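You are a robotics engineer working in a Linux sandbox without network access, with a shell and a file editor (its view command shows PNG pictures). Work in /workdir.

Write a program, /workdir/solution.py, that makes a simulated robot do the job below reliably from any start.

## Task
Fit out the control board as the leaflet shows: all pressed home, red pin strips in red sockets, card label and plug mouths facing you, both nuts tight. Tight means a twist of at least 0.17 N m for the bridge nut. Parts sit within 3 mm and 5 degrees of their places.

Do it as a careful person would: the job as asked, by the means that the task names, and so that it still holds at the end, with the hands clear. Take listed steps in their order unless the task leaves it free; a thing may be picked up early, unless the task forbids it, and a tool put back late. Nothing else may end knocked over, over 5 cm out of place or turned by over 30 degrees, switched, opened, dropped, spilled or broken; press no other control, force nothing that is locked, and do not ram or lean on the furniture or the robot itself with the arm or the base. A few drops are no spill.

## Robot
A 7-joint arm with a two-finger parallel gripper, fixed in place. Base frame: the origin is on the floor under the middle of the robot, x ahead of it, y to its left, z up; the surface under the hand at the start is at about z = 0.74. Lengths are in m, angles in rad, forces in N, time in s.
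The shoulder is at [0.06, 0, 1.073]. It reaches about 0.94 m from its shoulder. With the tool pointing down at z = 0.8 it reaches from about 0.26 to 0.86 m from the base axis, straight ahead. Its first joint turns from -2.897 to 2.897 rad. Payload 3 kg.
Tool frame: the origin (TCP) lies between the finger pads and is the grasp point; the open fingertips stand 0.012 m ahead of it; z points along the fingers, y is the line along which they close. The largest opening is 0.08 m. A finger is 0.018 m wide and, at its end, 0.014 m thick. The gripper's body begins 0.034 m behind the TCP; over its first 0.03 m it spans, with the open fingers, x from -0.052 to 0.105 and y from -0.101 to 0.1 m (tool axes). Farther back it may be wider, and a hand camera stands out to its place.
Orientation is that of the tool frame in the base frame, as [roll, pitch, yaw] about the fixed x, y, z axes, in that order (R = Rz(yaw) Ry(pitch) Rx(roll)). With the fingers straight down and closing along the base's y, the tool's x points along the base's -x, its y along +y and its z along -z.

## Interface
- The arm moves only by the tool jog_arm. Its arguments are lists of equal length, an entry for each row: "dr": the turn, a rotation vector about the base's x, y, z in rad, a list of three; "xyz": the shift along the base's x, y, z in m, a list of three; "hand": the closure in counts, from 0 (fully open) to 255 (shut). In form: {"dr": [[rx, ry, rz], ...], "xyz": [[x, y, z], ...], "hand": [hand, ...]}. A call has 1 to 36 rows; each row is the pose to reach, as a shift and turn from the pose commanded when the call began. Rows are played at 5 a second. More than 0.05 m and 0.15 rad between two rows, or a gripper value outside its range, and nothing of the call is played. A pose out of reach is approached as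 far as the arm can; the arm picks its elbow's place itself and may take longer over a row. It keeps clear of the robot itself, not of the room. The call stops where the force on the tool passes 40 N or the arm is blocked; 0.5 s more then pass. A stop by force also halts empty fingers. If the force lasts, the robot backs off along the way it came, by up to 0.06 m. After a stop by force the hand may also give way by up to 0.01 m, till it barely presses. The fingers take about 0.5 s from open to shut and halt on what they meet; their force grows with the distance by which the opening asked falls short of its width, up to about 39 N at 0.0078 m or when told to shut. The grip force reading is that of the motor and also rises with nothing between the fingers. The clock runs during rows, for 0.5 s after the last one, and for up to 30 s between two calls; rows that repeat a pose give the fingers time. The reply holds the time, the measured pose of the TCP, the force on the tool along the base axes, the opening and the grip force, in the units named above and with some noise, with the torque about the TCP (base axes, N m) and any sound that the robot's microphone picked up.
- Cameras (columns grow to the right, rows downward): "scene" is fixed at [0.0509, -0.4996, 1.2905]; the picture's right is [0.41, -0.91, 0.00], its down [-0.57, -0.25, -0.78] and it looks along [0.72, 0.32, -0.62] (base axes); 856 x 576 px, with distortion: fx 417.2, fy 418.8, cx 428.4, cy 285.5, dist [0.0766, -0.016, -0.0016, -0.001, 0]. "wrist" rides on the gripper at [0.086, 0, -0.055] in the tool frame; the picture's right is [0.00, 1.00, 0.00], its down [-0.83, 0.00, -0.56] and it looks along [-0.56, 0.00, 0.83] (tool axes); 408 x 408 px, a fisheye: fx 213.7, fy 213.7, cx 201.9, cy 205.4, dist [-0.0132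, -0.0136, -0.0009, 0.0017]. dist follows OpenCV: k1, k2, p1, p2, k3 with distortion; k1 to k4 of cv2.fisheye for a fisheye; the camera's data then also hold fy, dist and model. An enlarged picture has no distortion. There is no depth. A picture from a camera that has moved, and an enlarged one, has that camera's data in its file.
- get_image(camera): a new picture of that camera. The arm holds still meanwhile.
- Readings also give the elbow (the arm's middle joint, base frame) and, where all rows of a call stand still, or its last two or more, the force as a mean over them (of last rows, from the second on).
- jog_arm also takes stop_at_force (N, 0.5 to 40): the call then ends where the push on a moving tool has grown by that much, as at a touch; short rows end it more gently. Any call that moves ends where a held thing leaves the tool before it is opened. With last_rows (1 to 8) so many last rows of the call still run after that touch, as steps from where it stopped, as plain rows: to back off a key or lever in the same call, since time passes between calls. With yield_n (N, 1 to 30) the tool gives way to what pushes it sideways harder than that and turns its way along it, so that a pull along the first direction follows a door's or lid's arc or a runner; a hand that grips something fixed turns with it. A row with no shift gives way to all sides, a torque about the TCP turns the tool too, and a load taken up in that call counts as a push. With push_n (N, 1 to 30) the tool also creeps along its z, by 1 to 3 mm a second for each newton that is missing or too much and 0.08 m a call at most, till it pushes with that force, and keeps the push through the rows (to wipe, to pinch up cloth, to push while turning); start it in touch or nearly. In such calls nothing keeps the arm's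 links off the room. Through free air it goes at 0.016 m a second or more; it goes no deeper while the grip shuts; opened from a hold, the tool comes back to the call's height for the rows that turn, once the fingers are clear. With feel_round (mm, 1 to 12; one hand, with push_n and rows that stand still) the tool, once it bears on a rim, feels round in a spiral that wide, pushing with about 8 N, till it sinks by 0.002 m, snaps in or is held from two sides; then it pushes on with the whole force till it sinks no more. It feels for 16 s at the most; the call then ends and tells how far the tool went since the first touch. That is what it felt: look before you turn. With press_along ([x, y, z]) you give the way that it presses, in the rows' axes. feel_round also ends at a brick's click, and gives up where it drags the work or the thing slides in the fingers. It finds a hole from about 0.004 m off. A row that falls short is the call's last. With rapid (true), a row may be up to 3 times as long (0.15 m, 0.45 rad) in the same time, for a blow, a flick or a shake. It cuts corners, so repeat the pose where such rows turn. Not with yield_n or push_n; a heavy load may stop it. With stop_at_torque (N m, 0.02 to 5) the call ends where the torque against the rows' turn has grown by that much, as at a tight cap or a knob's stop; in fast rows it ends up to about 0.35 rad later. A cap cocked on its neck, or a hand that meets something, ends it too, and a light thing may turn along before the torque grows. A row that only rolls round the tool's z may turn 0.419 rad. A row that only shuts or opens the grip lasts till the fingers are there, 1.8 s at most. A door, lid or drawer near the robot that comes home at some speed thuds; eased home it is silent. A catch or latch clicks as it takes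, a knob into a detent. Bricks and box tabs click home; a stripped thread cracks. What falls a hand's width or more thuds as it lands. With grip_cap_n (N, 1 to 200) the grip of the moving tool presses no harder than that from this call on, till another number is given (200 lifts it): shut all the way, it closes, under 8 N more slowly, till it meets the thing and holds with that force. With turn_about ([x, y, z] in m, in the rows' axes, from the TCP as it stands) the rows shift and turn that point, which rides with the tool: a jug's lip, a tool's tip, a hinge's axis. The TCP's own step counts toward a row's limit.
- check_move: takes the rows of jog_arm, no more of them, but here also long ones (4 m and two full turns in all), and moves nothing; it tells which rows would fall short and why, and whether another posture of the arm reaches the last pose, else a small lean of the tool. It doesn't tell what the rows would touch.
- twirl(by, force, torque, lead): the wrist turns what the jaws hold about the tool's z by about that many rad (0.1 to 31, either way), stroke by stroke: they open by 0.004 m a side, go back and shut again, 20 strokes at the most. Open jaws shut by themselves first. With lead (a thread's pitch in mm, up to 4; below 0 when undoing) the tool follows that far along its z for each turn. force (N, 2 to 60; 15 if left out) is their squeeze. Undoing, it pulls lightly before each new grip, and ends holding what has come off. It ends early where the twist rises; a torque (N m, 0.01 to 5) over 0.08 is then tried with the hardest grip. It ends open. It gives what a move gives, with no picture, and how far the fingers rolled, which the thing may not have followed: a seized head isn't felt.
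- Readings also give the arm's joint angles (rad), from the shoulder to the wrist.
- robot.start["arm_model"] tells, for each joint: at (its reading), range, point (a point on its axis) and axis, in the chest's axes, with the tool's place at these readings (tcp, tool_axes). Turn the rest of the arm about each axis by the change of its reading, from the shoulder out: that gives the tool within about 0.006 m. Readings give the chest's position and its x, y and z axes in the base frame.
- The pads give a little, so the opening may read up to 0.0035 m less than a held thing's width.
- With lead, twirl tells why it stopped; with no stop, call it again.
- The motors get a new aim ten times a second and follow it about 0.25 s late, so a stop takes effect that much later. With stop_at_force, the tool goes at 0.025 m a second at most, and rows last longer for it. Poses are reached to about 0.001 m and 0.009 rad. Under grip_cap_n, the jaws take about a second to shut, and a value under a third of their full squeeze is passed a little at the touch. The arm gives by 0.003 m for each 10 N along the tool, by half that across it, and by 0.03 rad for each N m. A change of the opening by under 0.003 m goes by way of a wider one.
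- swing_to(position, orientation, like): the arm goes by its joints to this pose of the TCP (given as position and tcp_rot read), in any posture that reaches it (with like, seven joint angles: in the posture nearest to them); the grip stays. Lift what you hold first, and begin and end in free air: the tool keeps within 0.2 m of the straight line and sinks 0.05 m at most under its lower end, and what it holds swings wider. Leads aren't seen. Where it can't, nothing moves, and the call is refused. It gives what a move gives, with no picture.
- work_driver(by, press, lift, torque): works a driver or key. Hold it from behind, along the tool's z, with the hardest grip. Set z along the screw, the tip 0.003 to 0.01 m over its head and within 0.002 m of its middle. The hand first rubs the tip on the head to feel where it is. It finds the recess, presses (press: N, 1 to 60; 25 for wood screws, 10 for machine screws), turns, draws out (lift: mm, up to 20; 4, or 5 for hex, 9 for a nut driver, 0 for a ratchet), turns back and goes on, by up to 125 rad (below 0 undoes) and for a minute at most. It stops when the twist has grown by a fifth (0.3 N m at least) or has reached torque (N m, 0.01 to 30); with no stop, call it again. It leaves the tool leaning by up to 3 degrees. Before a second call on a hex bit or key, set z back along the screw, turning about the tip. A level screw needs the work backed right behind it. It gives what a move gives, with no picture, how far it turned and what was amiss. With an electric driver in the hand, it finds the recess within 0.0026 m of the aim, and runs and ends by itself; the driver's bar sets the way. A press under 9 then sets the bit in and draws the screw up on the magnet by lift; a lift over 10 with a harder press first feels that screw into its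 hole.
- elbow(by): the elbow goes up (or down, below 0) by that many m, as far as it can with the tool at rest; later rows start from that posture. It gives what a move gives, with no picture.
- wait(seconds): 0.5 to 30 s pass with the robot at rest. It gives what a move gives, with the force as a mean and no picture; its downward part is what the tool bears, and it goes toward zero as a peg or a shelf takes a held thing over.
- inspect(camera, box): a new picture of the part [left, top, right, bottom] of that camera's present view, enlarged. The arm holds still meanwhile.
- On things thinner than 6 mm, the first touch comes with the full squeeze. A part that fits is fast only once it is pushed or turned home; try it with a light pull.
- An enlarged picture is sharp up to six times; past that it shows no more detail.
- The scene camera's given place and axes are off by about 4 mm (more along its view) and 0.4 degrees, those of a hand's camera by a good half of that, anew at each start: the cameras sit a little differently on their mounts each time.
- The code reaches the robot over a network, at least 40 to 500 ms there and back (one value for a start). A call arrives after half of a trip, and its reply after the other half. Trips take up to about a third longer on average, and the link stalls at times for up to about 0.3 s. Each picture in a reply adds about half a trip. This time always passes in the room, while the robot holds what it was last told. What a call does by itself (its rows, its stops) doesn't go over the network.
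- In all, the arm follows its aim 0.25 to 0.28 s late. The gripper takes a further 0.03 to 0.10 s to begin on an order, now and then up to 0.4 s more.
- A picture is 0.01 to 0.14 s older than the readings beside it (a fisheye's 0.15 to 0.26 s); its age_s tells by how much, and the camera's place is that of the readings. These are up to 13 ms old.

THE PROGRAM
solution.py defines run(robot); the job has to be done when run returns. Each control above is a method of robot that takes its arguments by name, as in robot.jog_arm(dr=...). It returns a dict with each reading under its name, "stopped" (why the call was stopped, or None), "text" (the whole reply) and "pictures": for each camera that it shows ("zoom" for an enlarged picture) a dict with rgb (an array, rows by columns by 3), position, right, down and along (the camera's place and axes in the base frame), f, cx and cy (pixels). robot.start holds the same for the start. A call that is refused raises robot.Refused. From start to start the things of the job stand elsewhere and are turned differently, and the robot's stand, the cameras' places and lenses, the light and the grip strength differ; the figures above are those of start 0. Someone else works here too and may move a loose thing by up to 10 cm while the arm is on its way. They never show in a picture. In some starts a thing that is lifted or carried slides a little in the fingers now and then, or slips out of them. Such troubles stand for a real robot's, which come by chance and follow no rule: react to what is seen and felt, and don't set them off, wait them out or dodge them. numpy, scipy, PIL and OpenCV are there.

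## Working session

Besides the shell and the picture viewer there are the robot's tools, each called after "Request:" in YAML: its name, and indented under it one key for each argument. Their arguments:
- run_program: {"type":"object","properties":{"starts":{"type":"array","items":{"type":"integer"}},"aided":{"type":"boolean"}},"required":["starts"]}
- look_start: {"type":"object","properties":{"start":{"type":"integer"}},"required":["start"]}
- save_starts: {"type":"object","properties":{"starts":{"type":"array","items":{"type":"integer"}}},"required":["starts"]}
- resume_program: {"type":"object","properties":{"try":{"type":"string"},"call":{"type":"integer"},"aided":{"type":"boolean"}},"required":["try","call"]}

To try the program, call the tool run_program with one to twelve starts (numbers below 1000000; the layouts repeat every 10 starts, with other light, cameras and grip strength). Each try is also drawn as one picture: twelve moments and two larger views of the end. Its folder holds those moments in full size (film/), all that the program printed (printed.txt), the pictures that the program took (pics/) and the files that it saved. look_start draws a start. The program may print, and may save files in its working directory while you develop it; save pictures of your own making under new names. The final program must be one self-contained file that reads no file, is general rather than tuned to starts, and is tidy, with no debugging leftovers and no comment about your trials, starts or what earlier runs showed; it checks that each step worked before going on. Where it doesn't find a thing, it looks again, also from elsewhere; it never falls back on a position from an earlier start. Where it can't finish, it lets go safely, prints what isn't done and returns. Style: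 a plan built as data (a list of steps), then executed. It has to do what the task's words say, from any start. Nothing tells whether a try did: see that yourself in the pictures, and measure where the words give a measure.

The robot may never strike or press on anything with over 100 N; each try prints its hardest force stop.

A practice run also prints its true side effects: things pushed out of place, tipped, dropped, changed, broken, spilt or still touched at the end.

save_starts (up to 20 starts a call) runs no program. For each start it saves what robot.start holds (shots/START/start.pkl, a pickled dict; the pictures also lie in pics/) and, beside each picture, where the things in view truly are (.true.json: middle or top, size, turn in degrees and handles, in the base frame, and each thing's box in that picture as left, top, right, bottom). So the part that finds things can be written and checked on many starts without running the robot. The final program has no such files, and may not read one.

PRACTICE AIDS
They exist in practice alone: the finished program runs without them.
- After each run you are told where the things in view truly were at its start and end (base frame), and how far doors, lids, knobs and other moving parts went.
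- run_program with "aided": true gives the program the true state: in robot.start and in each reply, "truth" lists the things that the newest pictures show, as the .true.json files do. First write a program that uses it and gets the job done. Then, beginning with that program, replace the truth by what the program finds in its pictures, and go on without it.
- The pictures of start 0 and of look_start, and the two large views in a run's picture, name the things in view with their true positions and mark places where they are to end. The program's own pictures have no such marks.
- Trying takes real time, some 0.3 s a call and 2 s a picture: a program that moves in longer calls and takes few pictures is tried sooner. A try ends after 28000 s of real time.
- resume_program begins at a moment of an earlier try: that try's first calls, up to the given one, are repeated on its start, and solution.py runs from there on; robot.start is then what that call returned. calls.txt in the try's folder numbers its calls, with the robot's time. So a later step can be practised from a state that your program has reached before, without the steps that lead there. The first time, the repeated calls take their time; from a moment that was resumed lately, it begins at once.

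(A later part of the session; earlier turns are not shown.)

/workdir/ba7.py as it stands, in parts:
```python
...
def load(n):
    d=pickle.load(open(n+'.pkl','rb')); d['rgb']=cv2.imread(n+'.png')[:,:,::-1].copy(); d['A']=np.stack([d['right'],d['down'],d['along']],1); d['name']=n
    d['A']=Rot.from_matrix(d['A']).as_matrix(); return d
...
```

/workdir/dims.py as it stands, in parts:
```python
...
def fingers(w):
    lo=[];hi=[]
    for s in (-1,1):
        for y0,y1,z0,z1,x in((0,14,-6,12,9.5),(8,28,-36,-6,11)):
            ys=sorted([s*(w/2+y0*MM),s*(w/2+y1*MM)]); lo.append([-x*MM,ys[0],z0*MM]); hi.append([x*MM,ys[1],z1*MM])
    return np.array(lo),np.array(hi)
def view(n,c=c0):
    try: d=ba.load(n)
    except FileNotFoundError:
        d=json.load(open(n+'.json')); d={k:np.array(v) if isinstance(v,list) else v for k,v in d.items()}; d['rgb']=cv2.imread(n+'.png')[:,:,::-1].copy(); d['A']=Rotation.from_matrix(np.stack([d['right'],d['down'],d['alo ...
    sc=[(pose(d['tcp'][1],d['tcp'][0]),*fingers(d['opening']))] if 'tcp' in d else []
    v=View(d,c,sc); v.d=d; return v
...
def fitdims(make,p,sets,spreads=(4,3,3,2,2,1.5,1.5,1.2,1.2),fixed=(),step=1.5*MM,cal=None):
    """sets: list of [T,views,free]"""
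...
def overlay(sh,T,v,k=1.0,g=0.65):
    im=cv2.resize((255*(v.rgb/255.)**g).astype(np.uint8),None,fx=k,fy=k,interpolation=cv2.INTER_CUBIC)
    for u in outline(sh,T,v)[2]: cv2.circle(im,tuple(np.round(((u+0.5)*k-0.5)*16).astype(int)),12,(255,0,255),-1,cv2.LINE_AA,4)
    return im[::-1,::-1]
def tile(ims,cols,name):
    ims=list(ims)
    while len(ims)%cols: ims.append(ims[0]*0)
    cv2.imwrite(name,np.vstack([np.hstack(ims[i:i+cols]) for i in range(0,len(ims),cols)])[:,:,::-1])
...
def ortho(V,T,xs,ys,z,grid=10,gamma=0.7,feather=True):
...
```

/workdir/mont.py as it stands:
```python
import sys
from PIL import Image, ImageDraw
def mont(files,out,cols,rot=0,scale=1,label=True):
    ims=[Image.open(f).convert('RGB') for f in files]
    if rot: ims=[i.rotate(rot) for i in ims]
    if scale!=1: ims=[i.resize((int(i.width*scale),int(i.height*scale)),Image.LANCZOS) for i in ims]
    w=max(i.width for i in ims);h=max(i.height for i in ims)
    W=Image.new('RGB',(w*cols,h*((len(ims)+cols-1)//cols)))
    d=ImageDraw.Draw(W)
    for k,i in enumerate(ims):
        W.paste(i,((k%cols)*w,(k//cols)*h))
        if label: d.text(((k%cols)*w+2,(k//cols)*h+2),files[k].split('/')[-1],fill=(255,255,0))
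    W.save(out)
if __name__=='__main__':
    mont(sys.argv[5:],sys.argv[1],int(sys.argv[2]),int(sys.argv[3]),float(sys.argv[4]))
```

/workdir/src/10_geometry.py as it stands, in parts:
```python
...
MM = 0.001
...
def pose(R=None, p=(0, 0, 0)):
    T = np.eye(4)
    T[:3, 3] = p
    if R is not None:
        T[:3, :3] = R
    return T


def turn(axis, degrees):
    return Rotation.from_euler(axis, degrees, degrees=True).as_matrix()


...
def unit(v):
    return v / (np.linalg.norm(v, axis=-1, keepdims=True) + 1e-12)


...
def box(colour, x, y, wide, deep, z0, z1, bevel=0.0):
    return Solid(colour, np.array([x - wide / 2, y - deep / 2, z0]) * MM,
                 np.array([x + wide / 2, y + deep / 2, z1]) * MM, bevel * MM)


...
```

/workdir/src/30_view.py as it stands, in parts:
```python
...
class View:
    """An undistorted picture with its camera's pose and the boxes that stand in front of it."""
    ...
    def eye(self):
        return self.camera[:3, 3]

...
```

View /tmp/a.png

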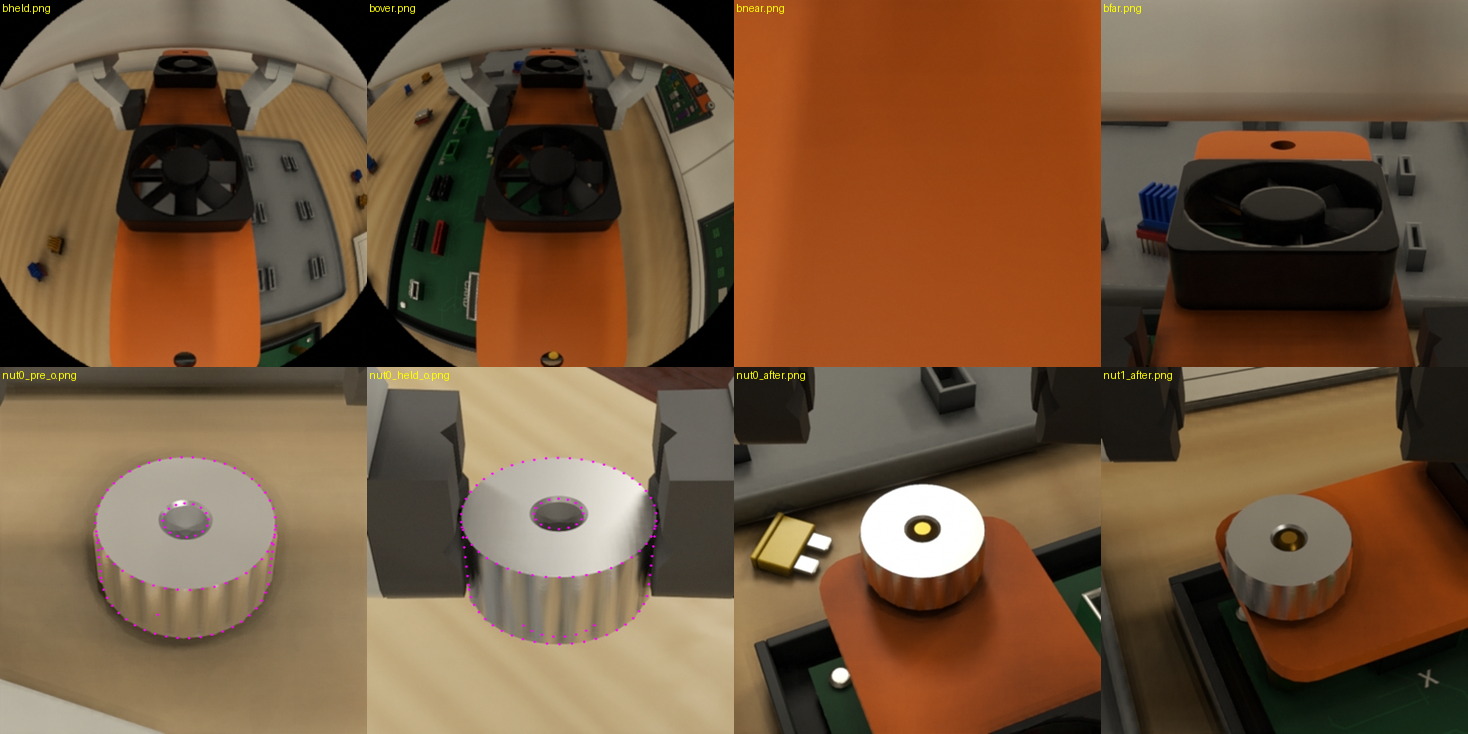

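View /tmp/b.png

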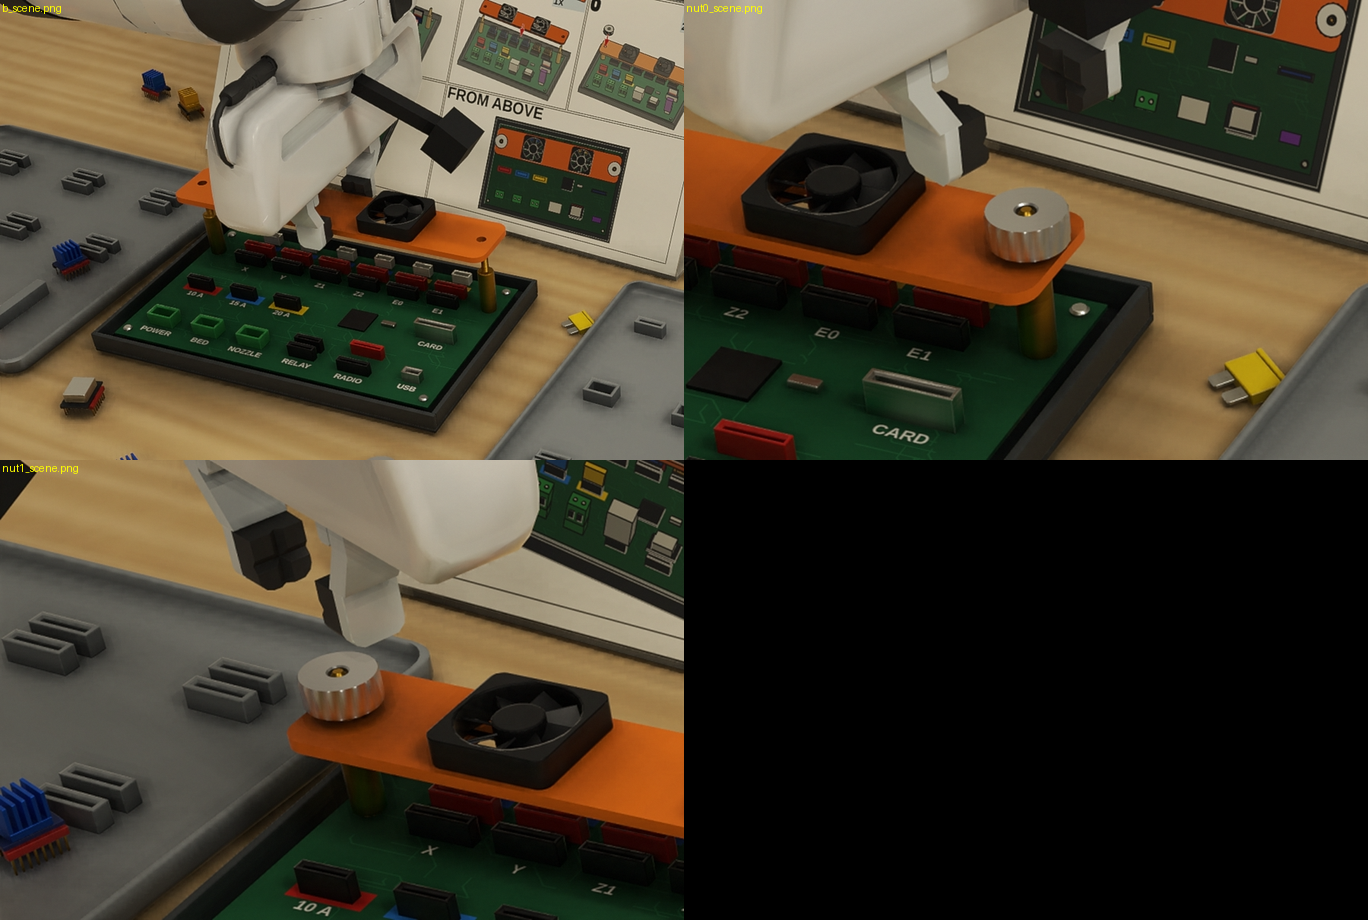

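```bash
cd /workdir && cat ba.py | head -20; cat > /tmp/mos.py <<'E'
exec(open('/workdir/dims.py').read())
import sys
ims=[]
for s in map(int,sys.argv[1:]):
    V=[view(f[:-4]) for f in sorted(glob.glob(f'/workdir/runs/008_start{s}/S[0-9][0-9][0-9].png'))]
    T=pose(turn('z',-90),(0,0,0))
    ims.append(ortho(V,T,np.arange(-740,680,1.0),np.arange(1010,270,-1.0),745,grid=100,gamma=0.9))
tile(ims,1,'/tmp/a.png')
E
python3 /tmp/mos.py 2 4
```

```text
import numpy as np, cv2, pickle, glob, itertools
from scipy.spatial.transform import Rotation as Rot
from scipy.optimize import least_squares
def load(n):
    d=pickle.load(open(n+'.pkl','rb')); d['rgb']=cv2.imread(n+'.png')[:,:,::-1].copy(); d['A']=np.stack([d['right'],d['down'],d['along']],1); d['name']=n
    d['A']=Rot.from_matrix(d['A']).as_matrix(); return d
def cam(d,c):
    return d['position']+d['A']@c[:3], d['A']@Rot.from_rotvec(c[3:6]).as_matrix()
def pr(d,c,P):
    p,A=cam(d,c); q=(P-p)@A; return q[...,:2]/q[...,2:]*d['f']+[d['cx'],d['cy']]
def ortho(d,c,o,ex,ey,xs,ys):
    X,Y=np.meshgrid(xs,ys); P=o+X[...,None]*ex+Y[...,None]*ey; uv=pr(d,c,P).astype(np.float32)
    return cv2.remap(d['rgb'],uv[...,0],uv[...,1],cv2.INTER_CUBIC)
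if __name__=='__main__':
    V=[load(f[:-4]) for f in sorted(glob.glob('runs/007_start0/B[0-9]*.pkl'))]
    c=np.zeros(6); z=0.749
    for it in range(3):
        xs=np.arange(-0.09,0.09,0.00025); ys=np.arange(-0.135,0.135,0.00025); o=np.array([0.656,0.012,z])
        O=[cv2.cvtColor(ortho(d,c,o,np.array([1.,0,0]),np.array([0,1.,0]),xs,ys),cv2.COLOR_RGB2GRAY) for d in V]
        a=np.radians(4); ex=np.array([np.sin(a),-np.cos(a),0]); ey=np.array([np.cos(a),np.sin(a),0])
```

View /tmp/a.png

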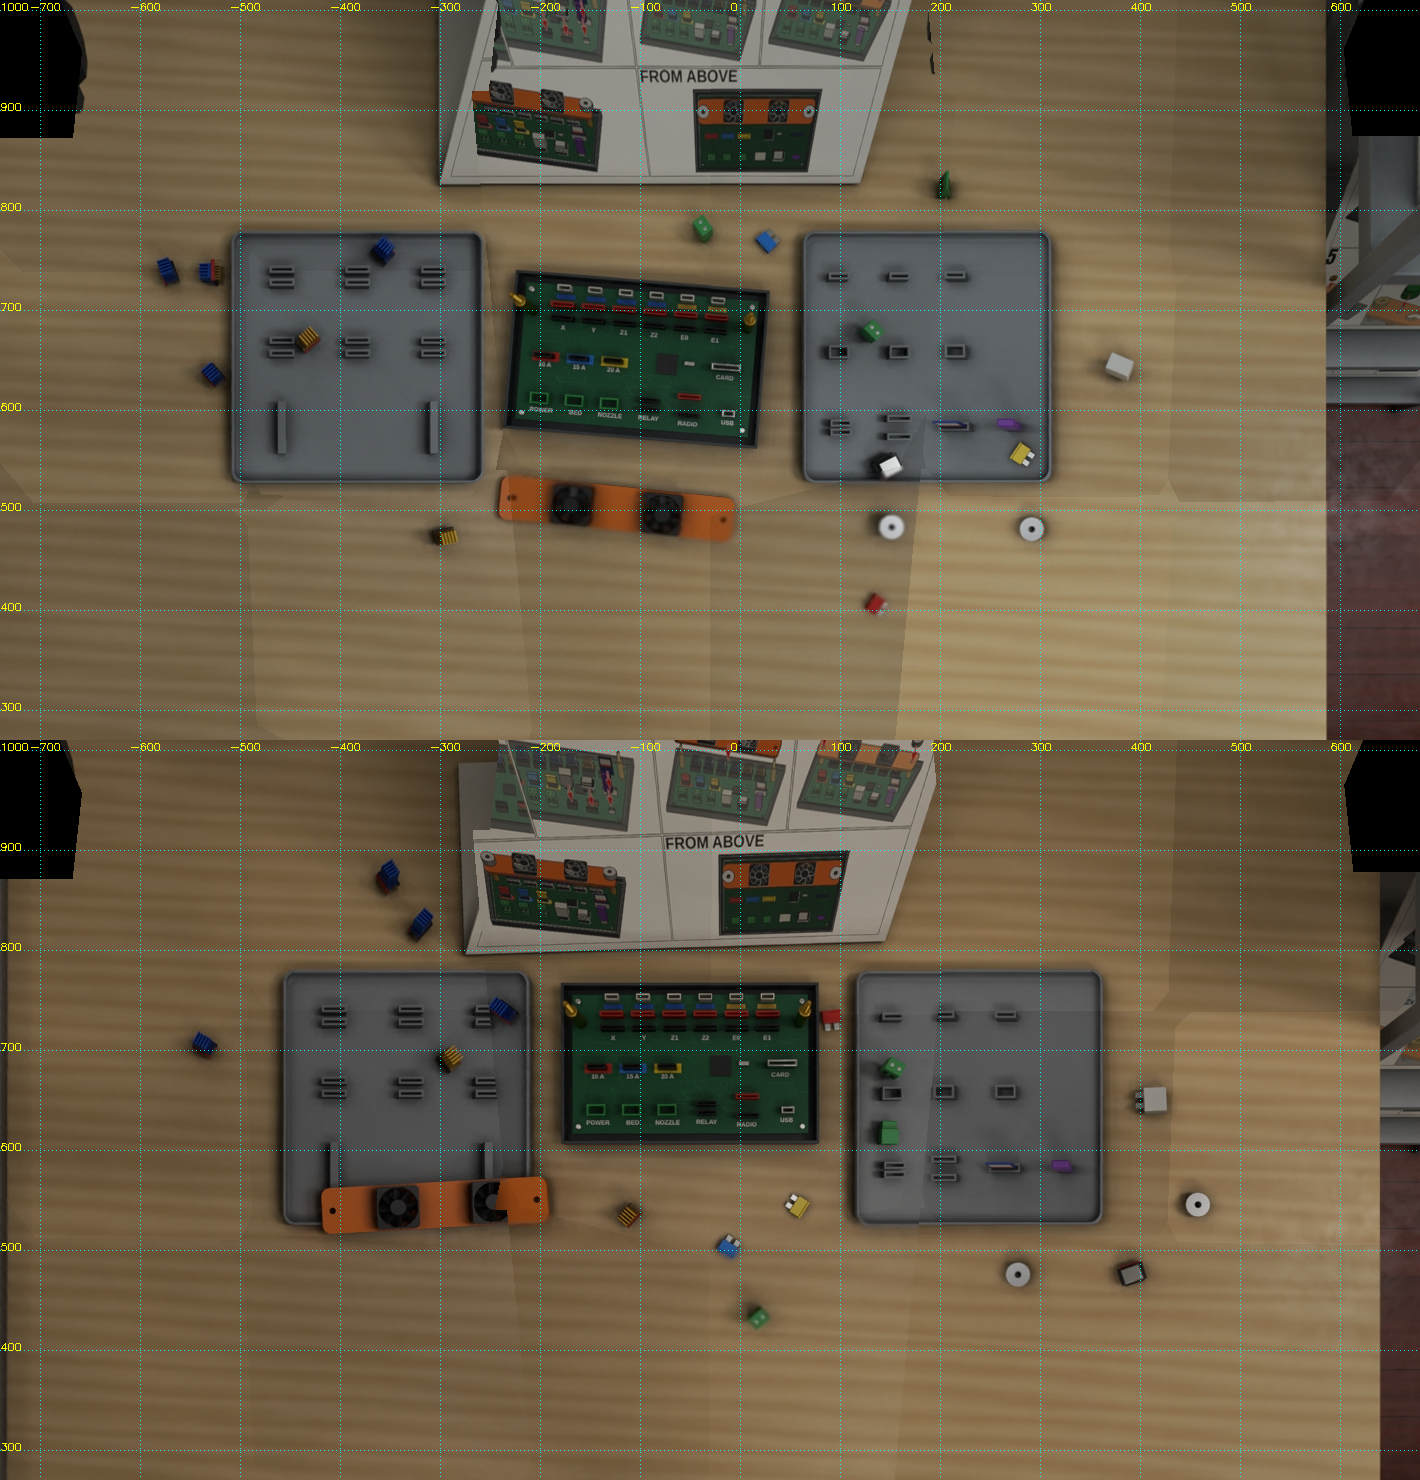

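```bash
cd /workdir && sed -i 's/np.arange(-740,680,1.0),np.arange(1010,270,-1.0)/np.arange(-640,560,1.25),np.arange(930,360,-1.25)/; s/tile(ims,1,/tile(ims,2,/' /tmp/mos.py && python3 /tmp/mos.py 1 3 5 6 7 8 9 0
```

```text
(no output)
```

View /tmp/a.png

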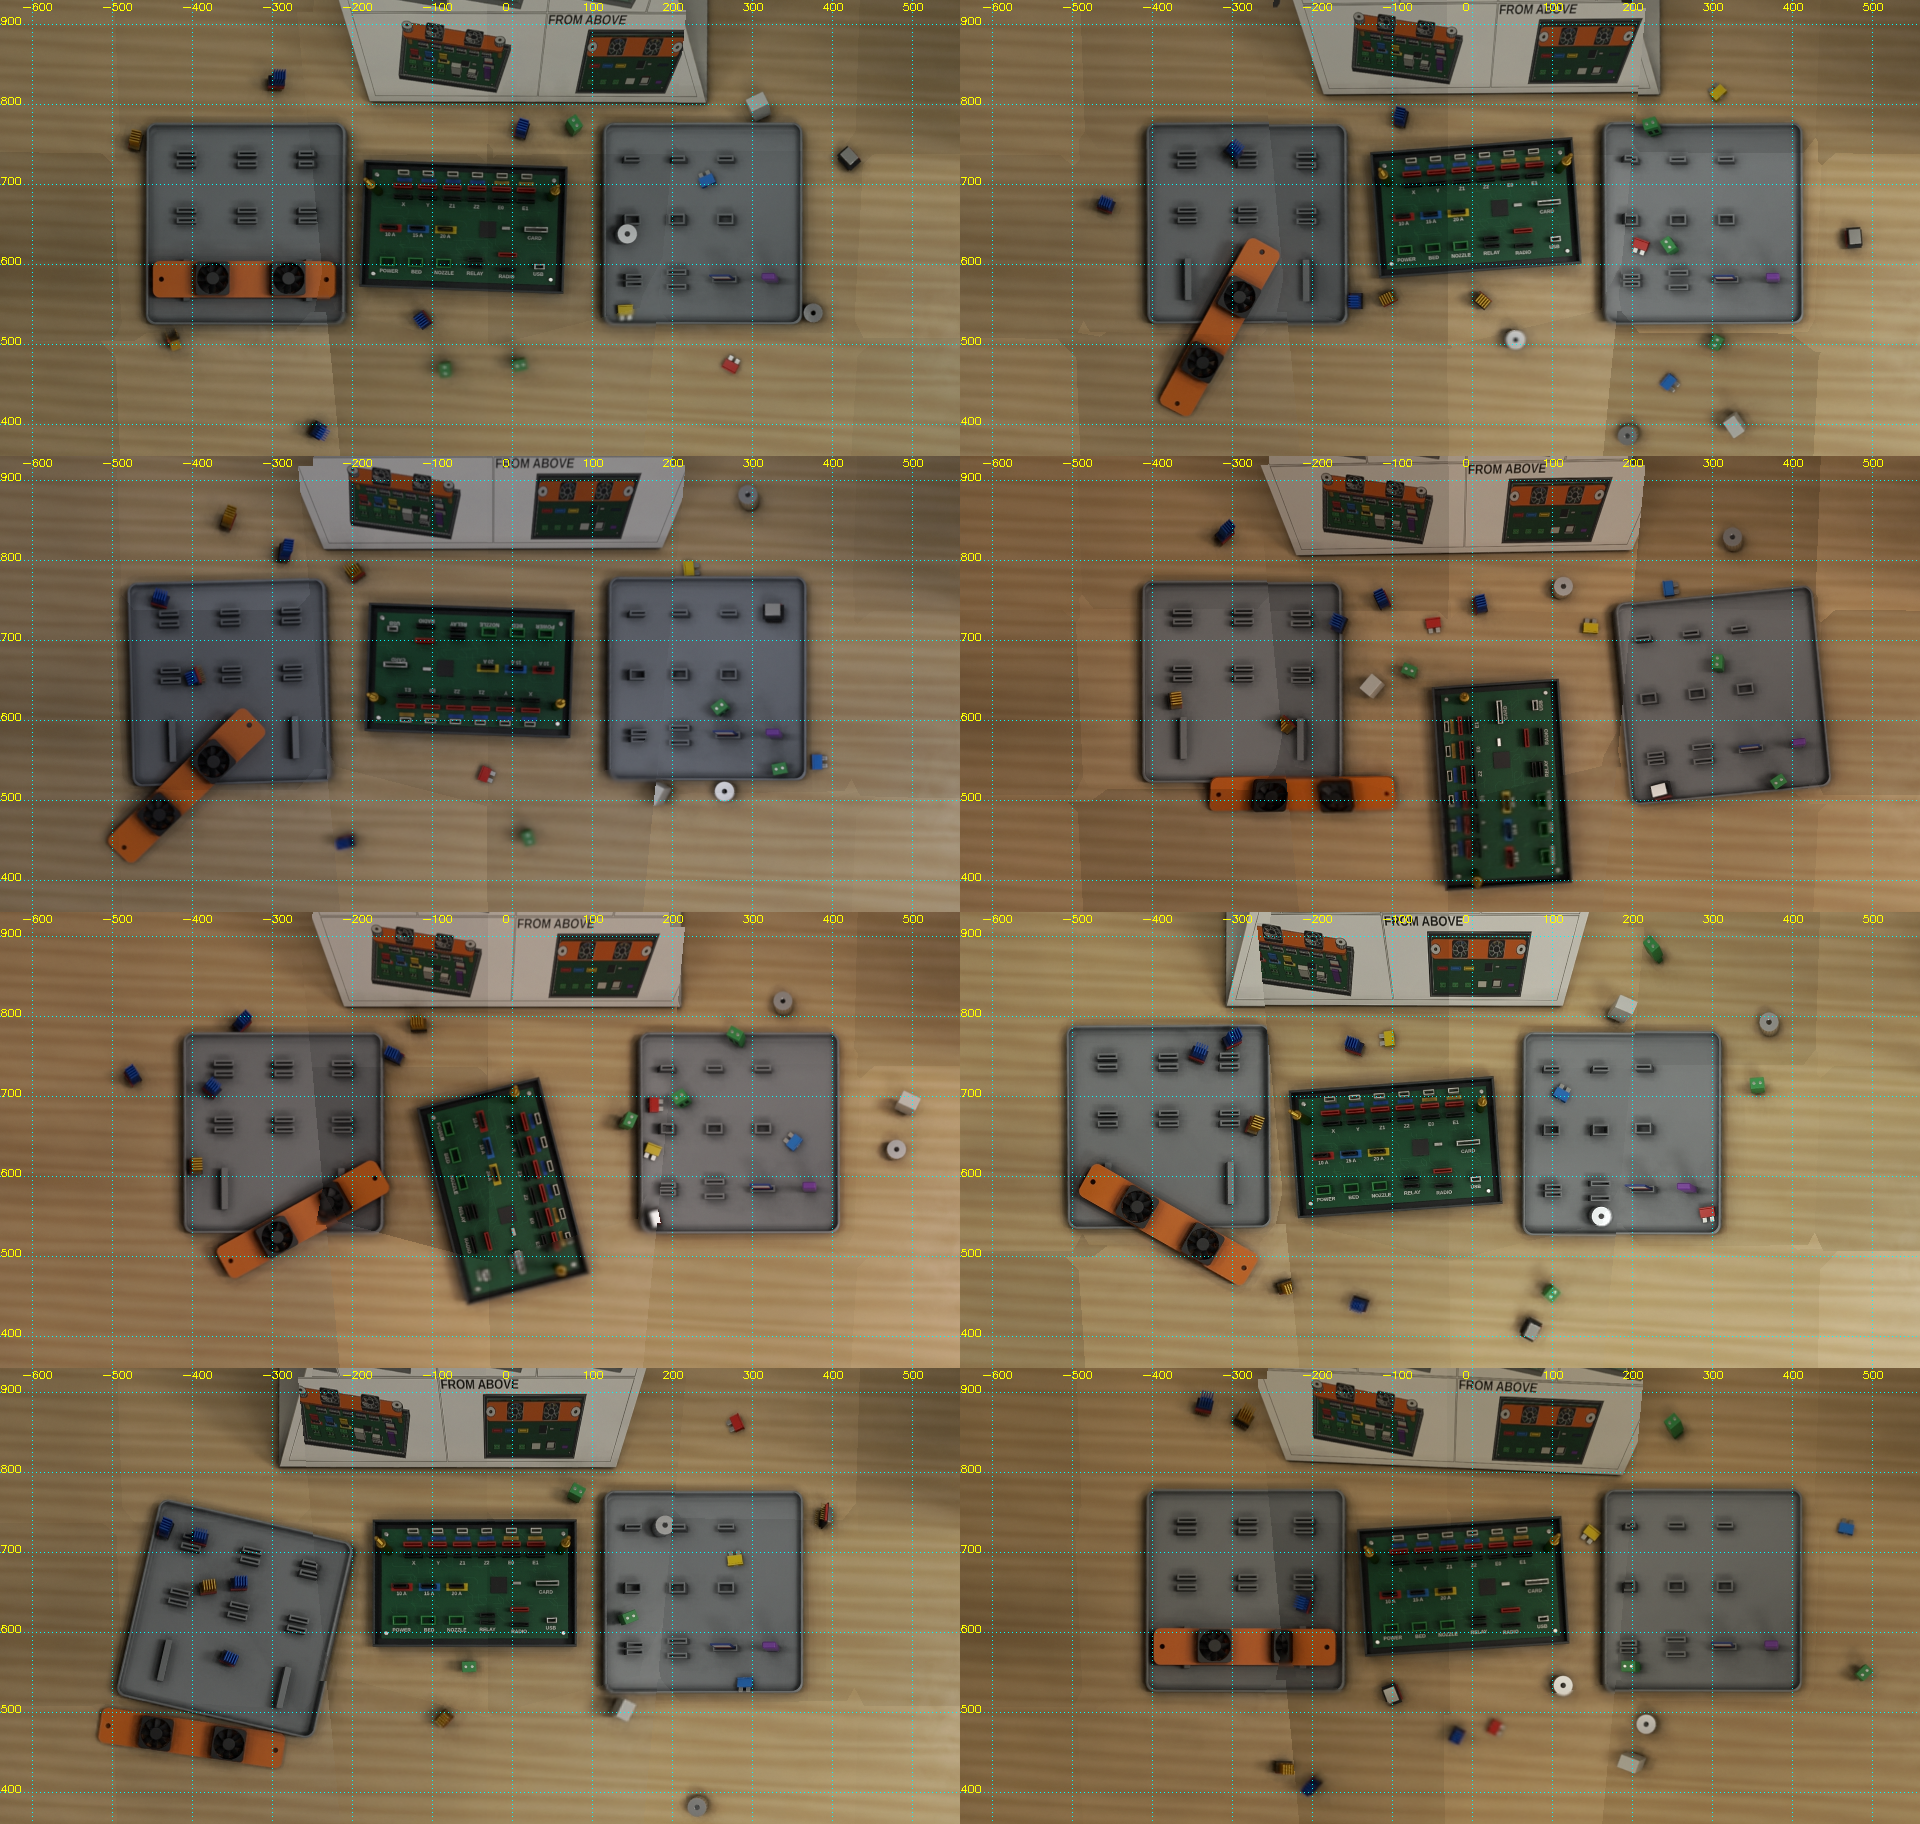

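```bash
cd /workdir && python3 mont.py /tmp/a.png 3 180 1.3 runs/008_start4/S{0,1,2}.png runs/008_start4/S{120,121,021}.png; python3 - <<'E'
import pickle
for s in range(10):
    d=pickle.load(open(f'/workdir/shots/{s}/start.pkl','rb'))
    print(s,d['position'],d['chest position'],d['pictures']['scene']['position'],round(d['pictures']['scene']['f'],1),round(d['pictures']['wrist']['f'],1))
E
```

```text
0 [0.4048, 0.1805, 1.0138] [-0.0, 0.0, 1.0731] [ 0.0509 -0.4996  1.2905] 417.2 213.7
1 [0.4069, -0.0045, 1.0399] [-0.0, -0.0, 1.0729] [0.2208 0.4996 1.2905] 395.6 213.7
2 [0.5404, 0.0087, 0.9829] [0.0, -0.0001, 1.073] [0.0508 0.6496 1.2904] 363.0 213.7
3 [0.2873, -0.4378, 0.9915] [-0.0001, -0.0001, 1.0731] [0.0506 0.4991 1.4505] 340.3 213.7
4 [0.4125, 0.3787, 1.0226] [0.0, -0.0, 1.073] [ 0.4007 -0.4994  1.2903] 329.1 213.7
5 [0.4464, 0.0761, 0.9936] [0.0001, 0.0002, 1.073] [ 0.2206 -0.4993  1.2904] 402.5 213.7
6 [0.3919, 0.1219, 1.0698] [0.0, 0.0001, 1.0731] [0.0507 0.4993 1.2905] 420.3 213.7
7 [0.4403, -0.2032, 1.0891] [-0.0001, -0.0, 1.073] [ 0.0509 -0.6492  1.2909] 382.7 213.7
8 [0.3815, 0.1431, 1.0673] [0.0, 0.0002, 1.0729] [ 0.0503 -0.649   1.4506] 436.7 213.7
9 [0.3904, 0.1267, 1.0873] [-0.0001, 0.0003, 1.0729] [ 0.0509 -0.6493  1.4508] 318.2 213.7
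```

View /tmp/a.png

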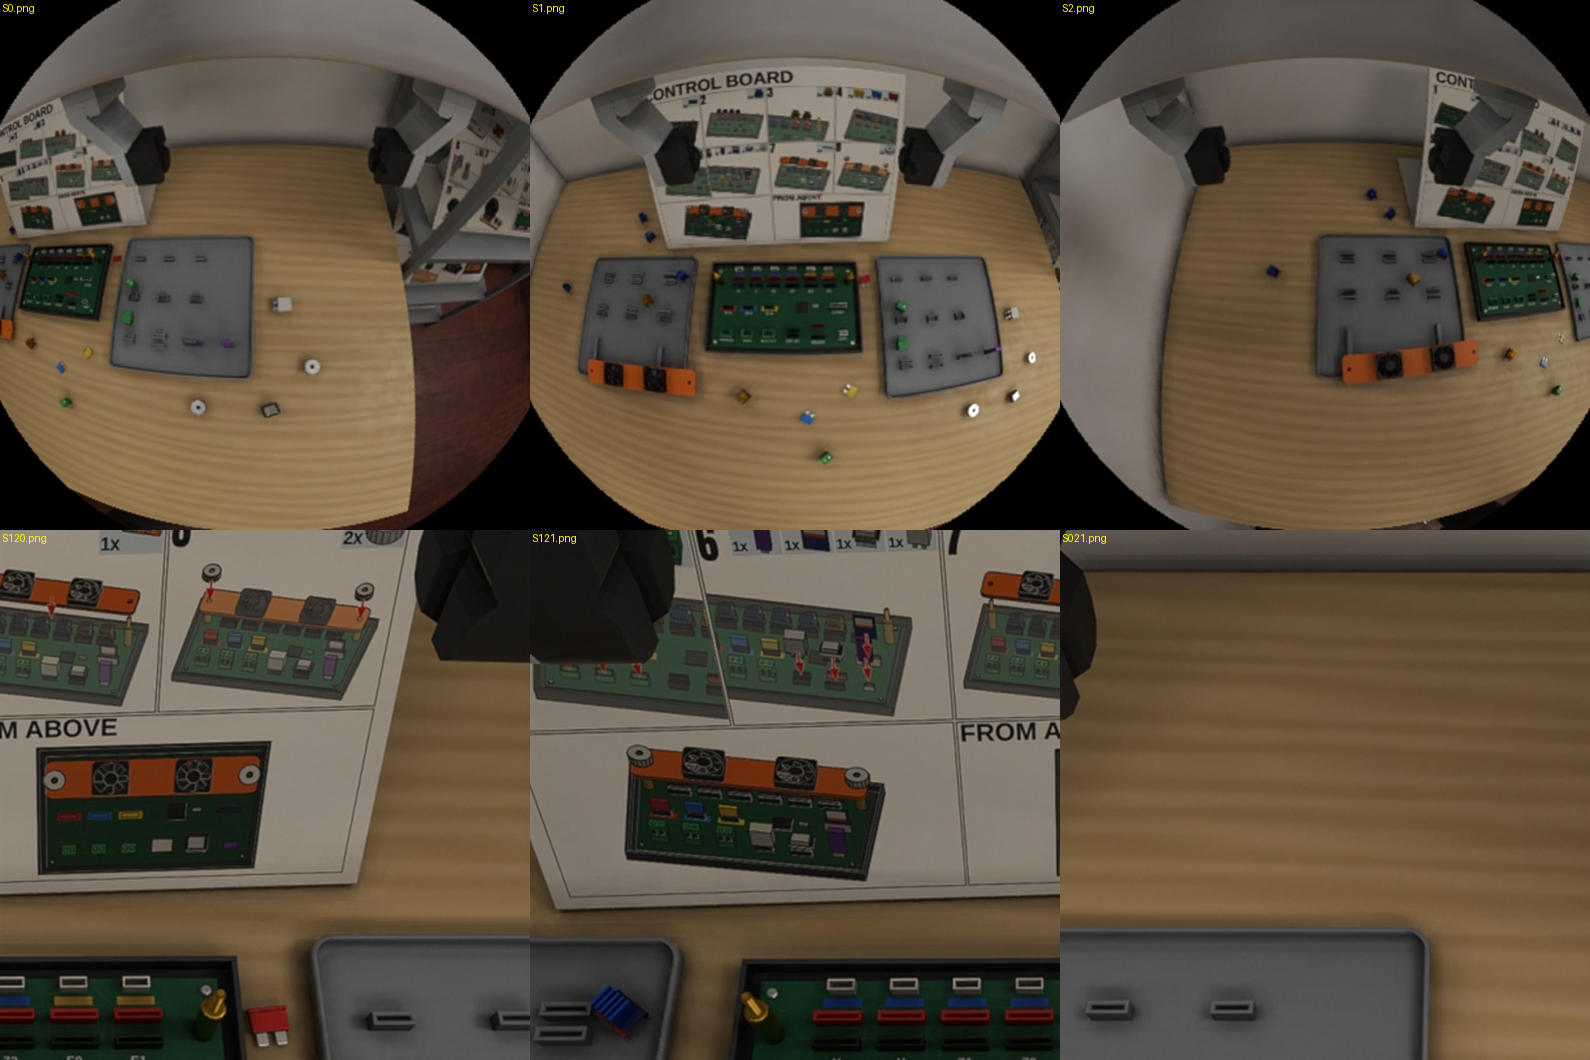

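```bash
cd /workdir && cat >> dims.py <<'E'
def flat(n,c=c0,f=200,size=560):
    """fisheye -> pinhole view"""
    d=ba.load(n); K=np.array([[d['f'],0,d['cx']],[0,d['fy'],d['cy']],[0,0,1]]); K2=np.array([[f,0,size/2],[0,f,size/2],[0,0,1.]])
    m=cv2.fisheye.initUndistortRectifyMap(K,np.array(d['dist'],float),np.eye(3),K2,(size,size),cv2.CV_32FC1)
    d=dict(d,rgb=cv2.remap(d['rgb'],*m,cv2.INTER_CUBIC),f=f,cx=size/2,cy=size/2)
    v=View(d,c,[(pose(d['tcp'][1],d['tcp'][0]),*fingers(d['opening']))]); v.d=d; return v
E
cat > /tmp/lf.py <<'E'
exec(open('/workdir/dims.py').read())
V=[view(f[:-4]) for f in sorted(glob.glob(f'/workdir/runs/008_start4/S[0-9]2[0-9].png'))]+[flat(f'/workdir/runs/008_start4/S{k}') for k in range(3)]
def ray(k,u,v):
    d=ba.load(f'/workdir/runs/008_start4/S{k}'); K=np.array([[d['f'],0,d['cx']],[0,d['fy'],d['cy']],[0,0,1]])
    x=cv2.fisheye.undistortPoints(np.array([[[407.5-u/1.3,407.5-v/1.3]]]),K,np.array(d['dist'],float))[0,0]
    return d['position'],unit(d['A']@np.r_[x,1])
for k,u,v in((1,375,75),(2,368,69),(0,115,95),(2,337,158),(0,156,184)):
    p,r=ray(k,u,v); print([np.round(p+r*(z-p[2])/r[2],3).tolist() for z in(.745,.94,.98,1.02)])
def panel(W,H,t): return [box('white',0,t/2,W,t,0,H)]
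for lean in(15,25,35):
  T=pose(turn('z',-88.3)@turn('x',-lean),(.802,.065,.745))
  p,sh=fitdims(panel,dict(W=420,H=297,t=2),S:=[[T,V,range(6)]],spreads=(8,8,6,6,6,4,4,4,3,3,2,2,2,1.5),fixed=('t',),step=5*MM)
tile([overlay(sh,S[0][0],v,0.9) for v in V[-3:]],3,'/tmp/a.png')
E
python3 /tmp/lf.py
```

```text
[[1.537, -0.38, 0.745], [1.11, -0.201, 0.94], [1.022, -0.165, 0.98], [0.935, -0.128, 1.02]]
[[1.531, 0.055, 0.745], [1.09, 0.224, 0.94], [0.999, 0.259, 0.98], [0.909, 0.294, 1.02]]
[[1.402, 0.174, 0.745], [1.018, -0.072, 0.94], [0.939, -0.122, 0.98], [0.861, -0.172, 1.02]]
[[0.987, 0.28, 0.745], [0.784, 0.351, 0.94], [0.743, 0.365, 0.98], [0.701, 0.38, 1.02]]
[[0.918, -0.138, 0.745], [0.746, -0.247, 0.94], [0.711, -0.269, 0.98], [0.676, -0.291, 1.02]]
{'W': 418.99, 'H': 293.08, 't': 2.0}
[0.8004 0.0667 0.7493] [-28.94  -0.28 -88.21]
{'W': 418.97, 'H': 293.29, 't': 2.0}
[0.8005 0.0667 0.7492] [-28.92  -0.29 -88.21]
{'W': 419.01, 'H': 293.05, 't': 2.0}
[0.8005 0.0667 0.7493] [-28.94  -0.28 -88.21]
```

View /tmp/a.png

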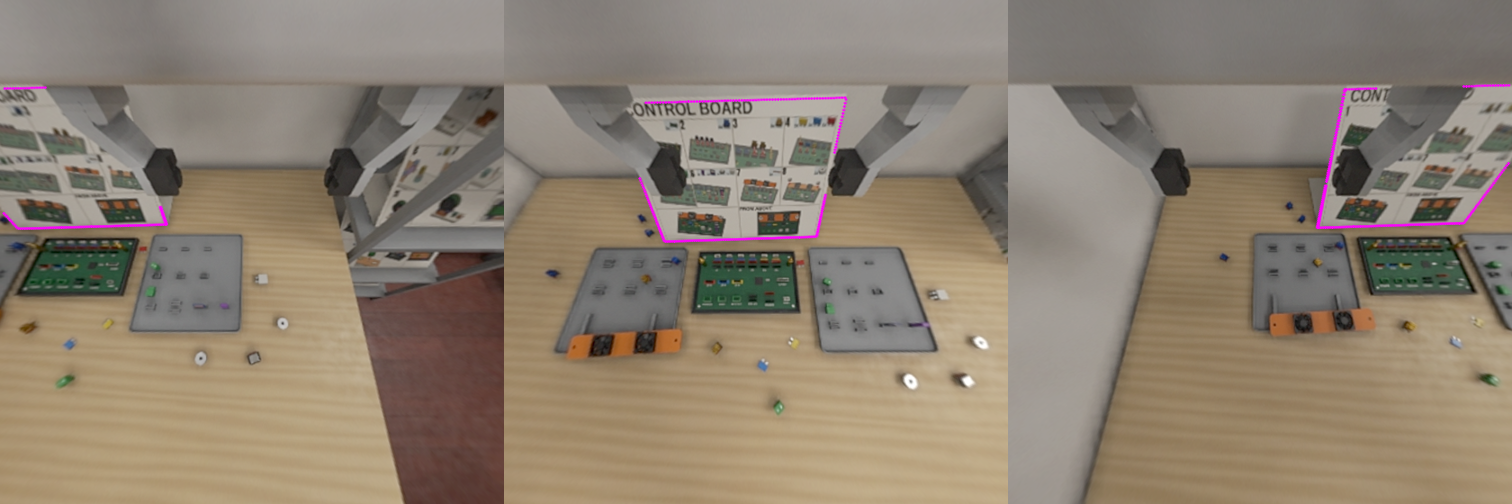

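```bash
cd /workdir; ls runs/007_start0/*.png runs/006_start0/*.png runs/014_start0/*.png | xargs -n1 basename | tr '\n' ' '; python3 mont.py /tmp/a.png 4 180 1.0 $(ls runs/007_start0/T*.png | head -8) $(ls runs/006_start0/*.png | grep -E 'card|usb' | head -8)
```

```text
card0.png card1.png card2.png card3.png film.png nut0.png nut1.png nut2.png nut3.png tr.png tray.png usb0.png usb1.png usb2.png usb3.png B000.png B001.png B010.png B011.png B020.png B021.png B100.png B101.png B110.png B111.png B120.png B121.png B200.png B201.png B210.png B211.png B220.png B221.png B300.png B301.png B310.png B311.png B320.png B321.png B400.png B401.png B410.png B411.png B420.png B421.png B500.png B501.png B510.png B511.png B520.png B521.png B600.png B601.png B610.png B611.png B620.png B621.png B700.png B701.png B710.png B711.png B720.png B721.png Ball0.png Ball1.png Ball2.png Ball3.png Ball4.png Ball5.png Ball6.png Ball7.png TL000.png TL001.png TL002.png TL010.png TL011.png TL012.png TL020.png TL021.png TL022.png TL100.png TL101.png TL102.png TL110.png TL111.png TL112.png TL120.png TL121.png TL122.png TLall0.png TLall1.png TR000.png TR001.png TR002.png TR010.png TR011.png TR012.png TR020.png TR021.png TR022.png TR100.png TR101.png TR102.png TR110.png TR111.png TR112.png TR120.png TR121.png TR122.png TRall0.png TRall1.png film.png card_after.png card_after_o.png card_held.png card_held_o.png card_in.png card_in_o.png card_over.png card_over_o.png card_pre.png card_pre_o.png card_scene.png film.png fuse_held.png fuse_held_o.png fuse_pre.png fuse_pre_o.png hold_after.png hold_after_o.png hold_in.png hold_in_o.png hold_over.png hold_over_o.png hold_scene.png radio_after.png radio_after_o.png radio_held.png radio_held_o.png radio_in.png radio_in_o.png radio_over.png radio_over_o.png radio_pre.png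 radio_pre_o.png radio_scene.png re_held.png re_held_o.png re_pre.png re_pre_o.png seat_after.png seat_after_o.png seat_in.png seat_in_o.png seat_over.png seat_over_o.png seat_scene.png usb_after.png usb_after_o.png usb_held.png usb_held_o.png usb_in.png usb_in_o.png usb_over.png usb_over_o.png usb_pre.png usb_pre_o.png usb_scene.png 
```

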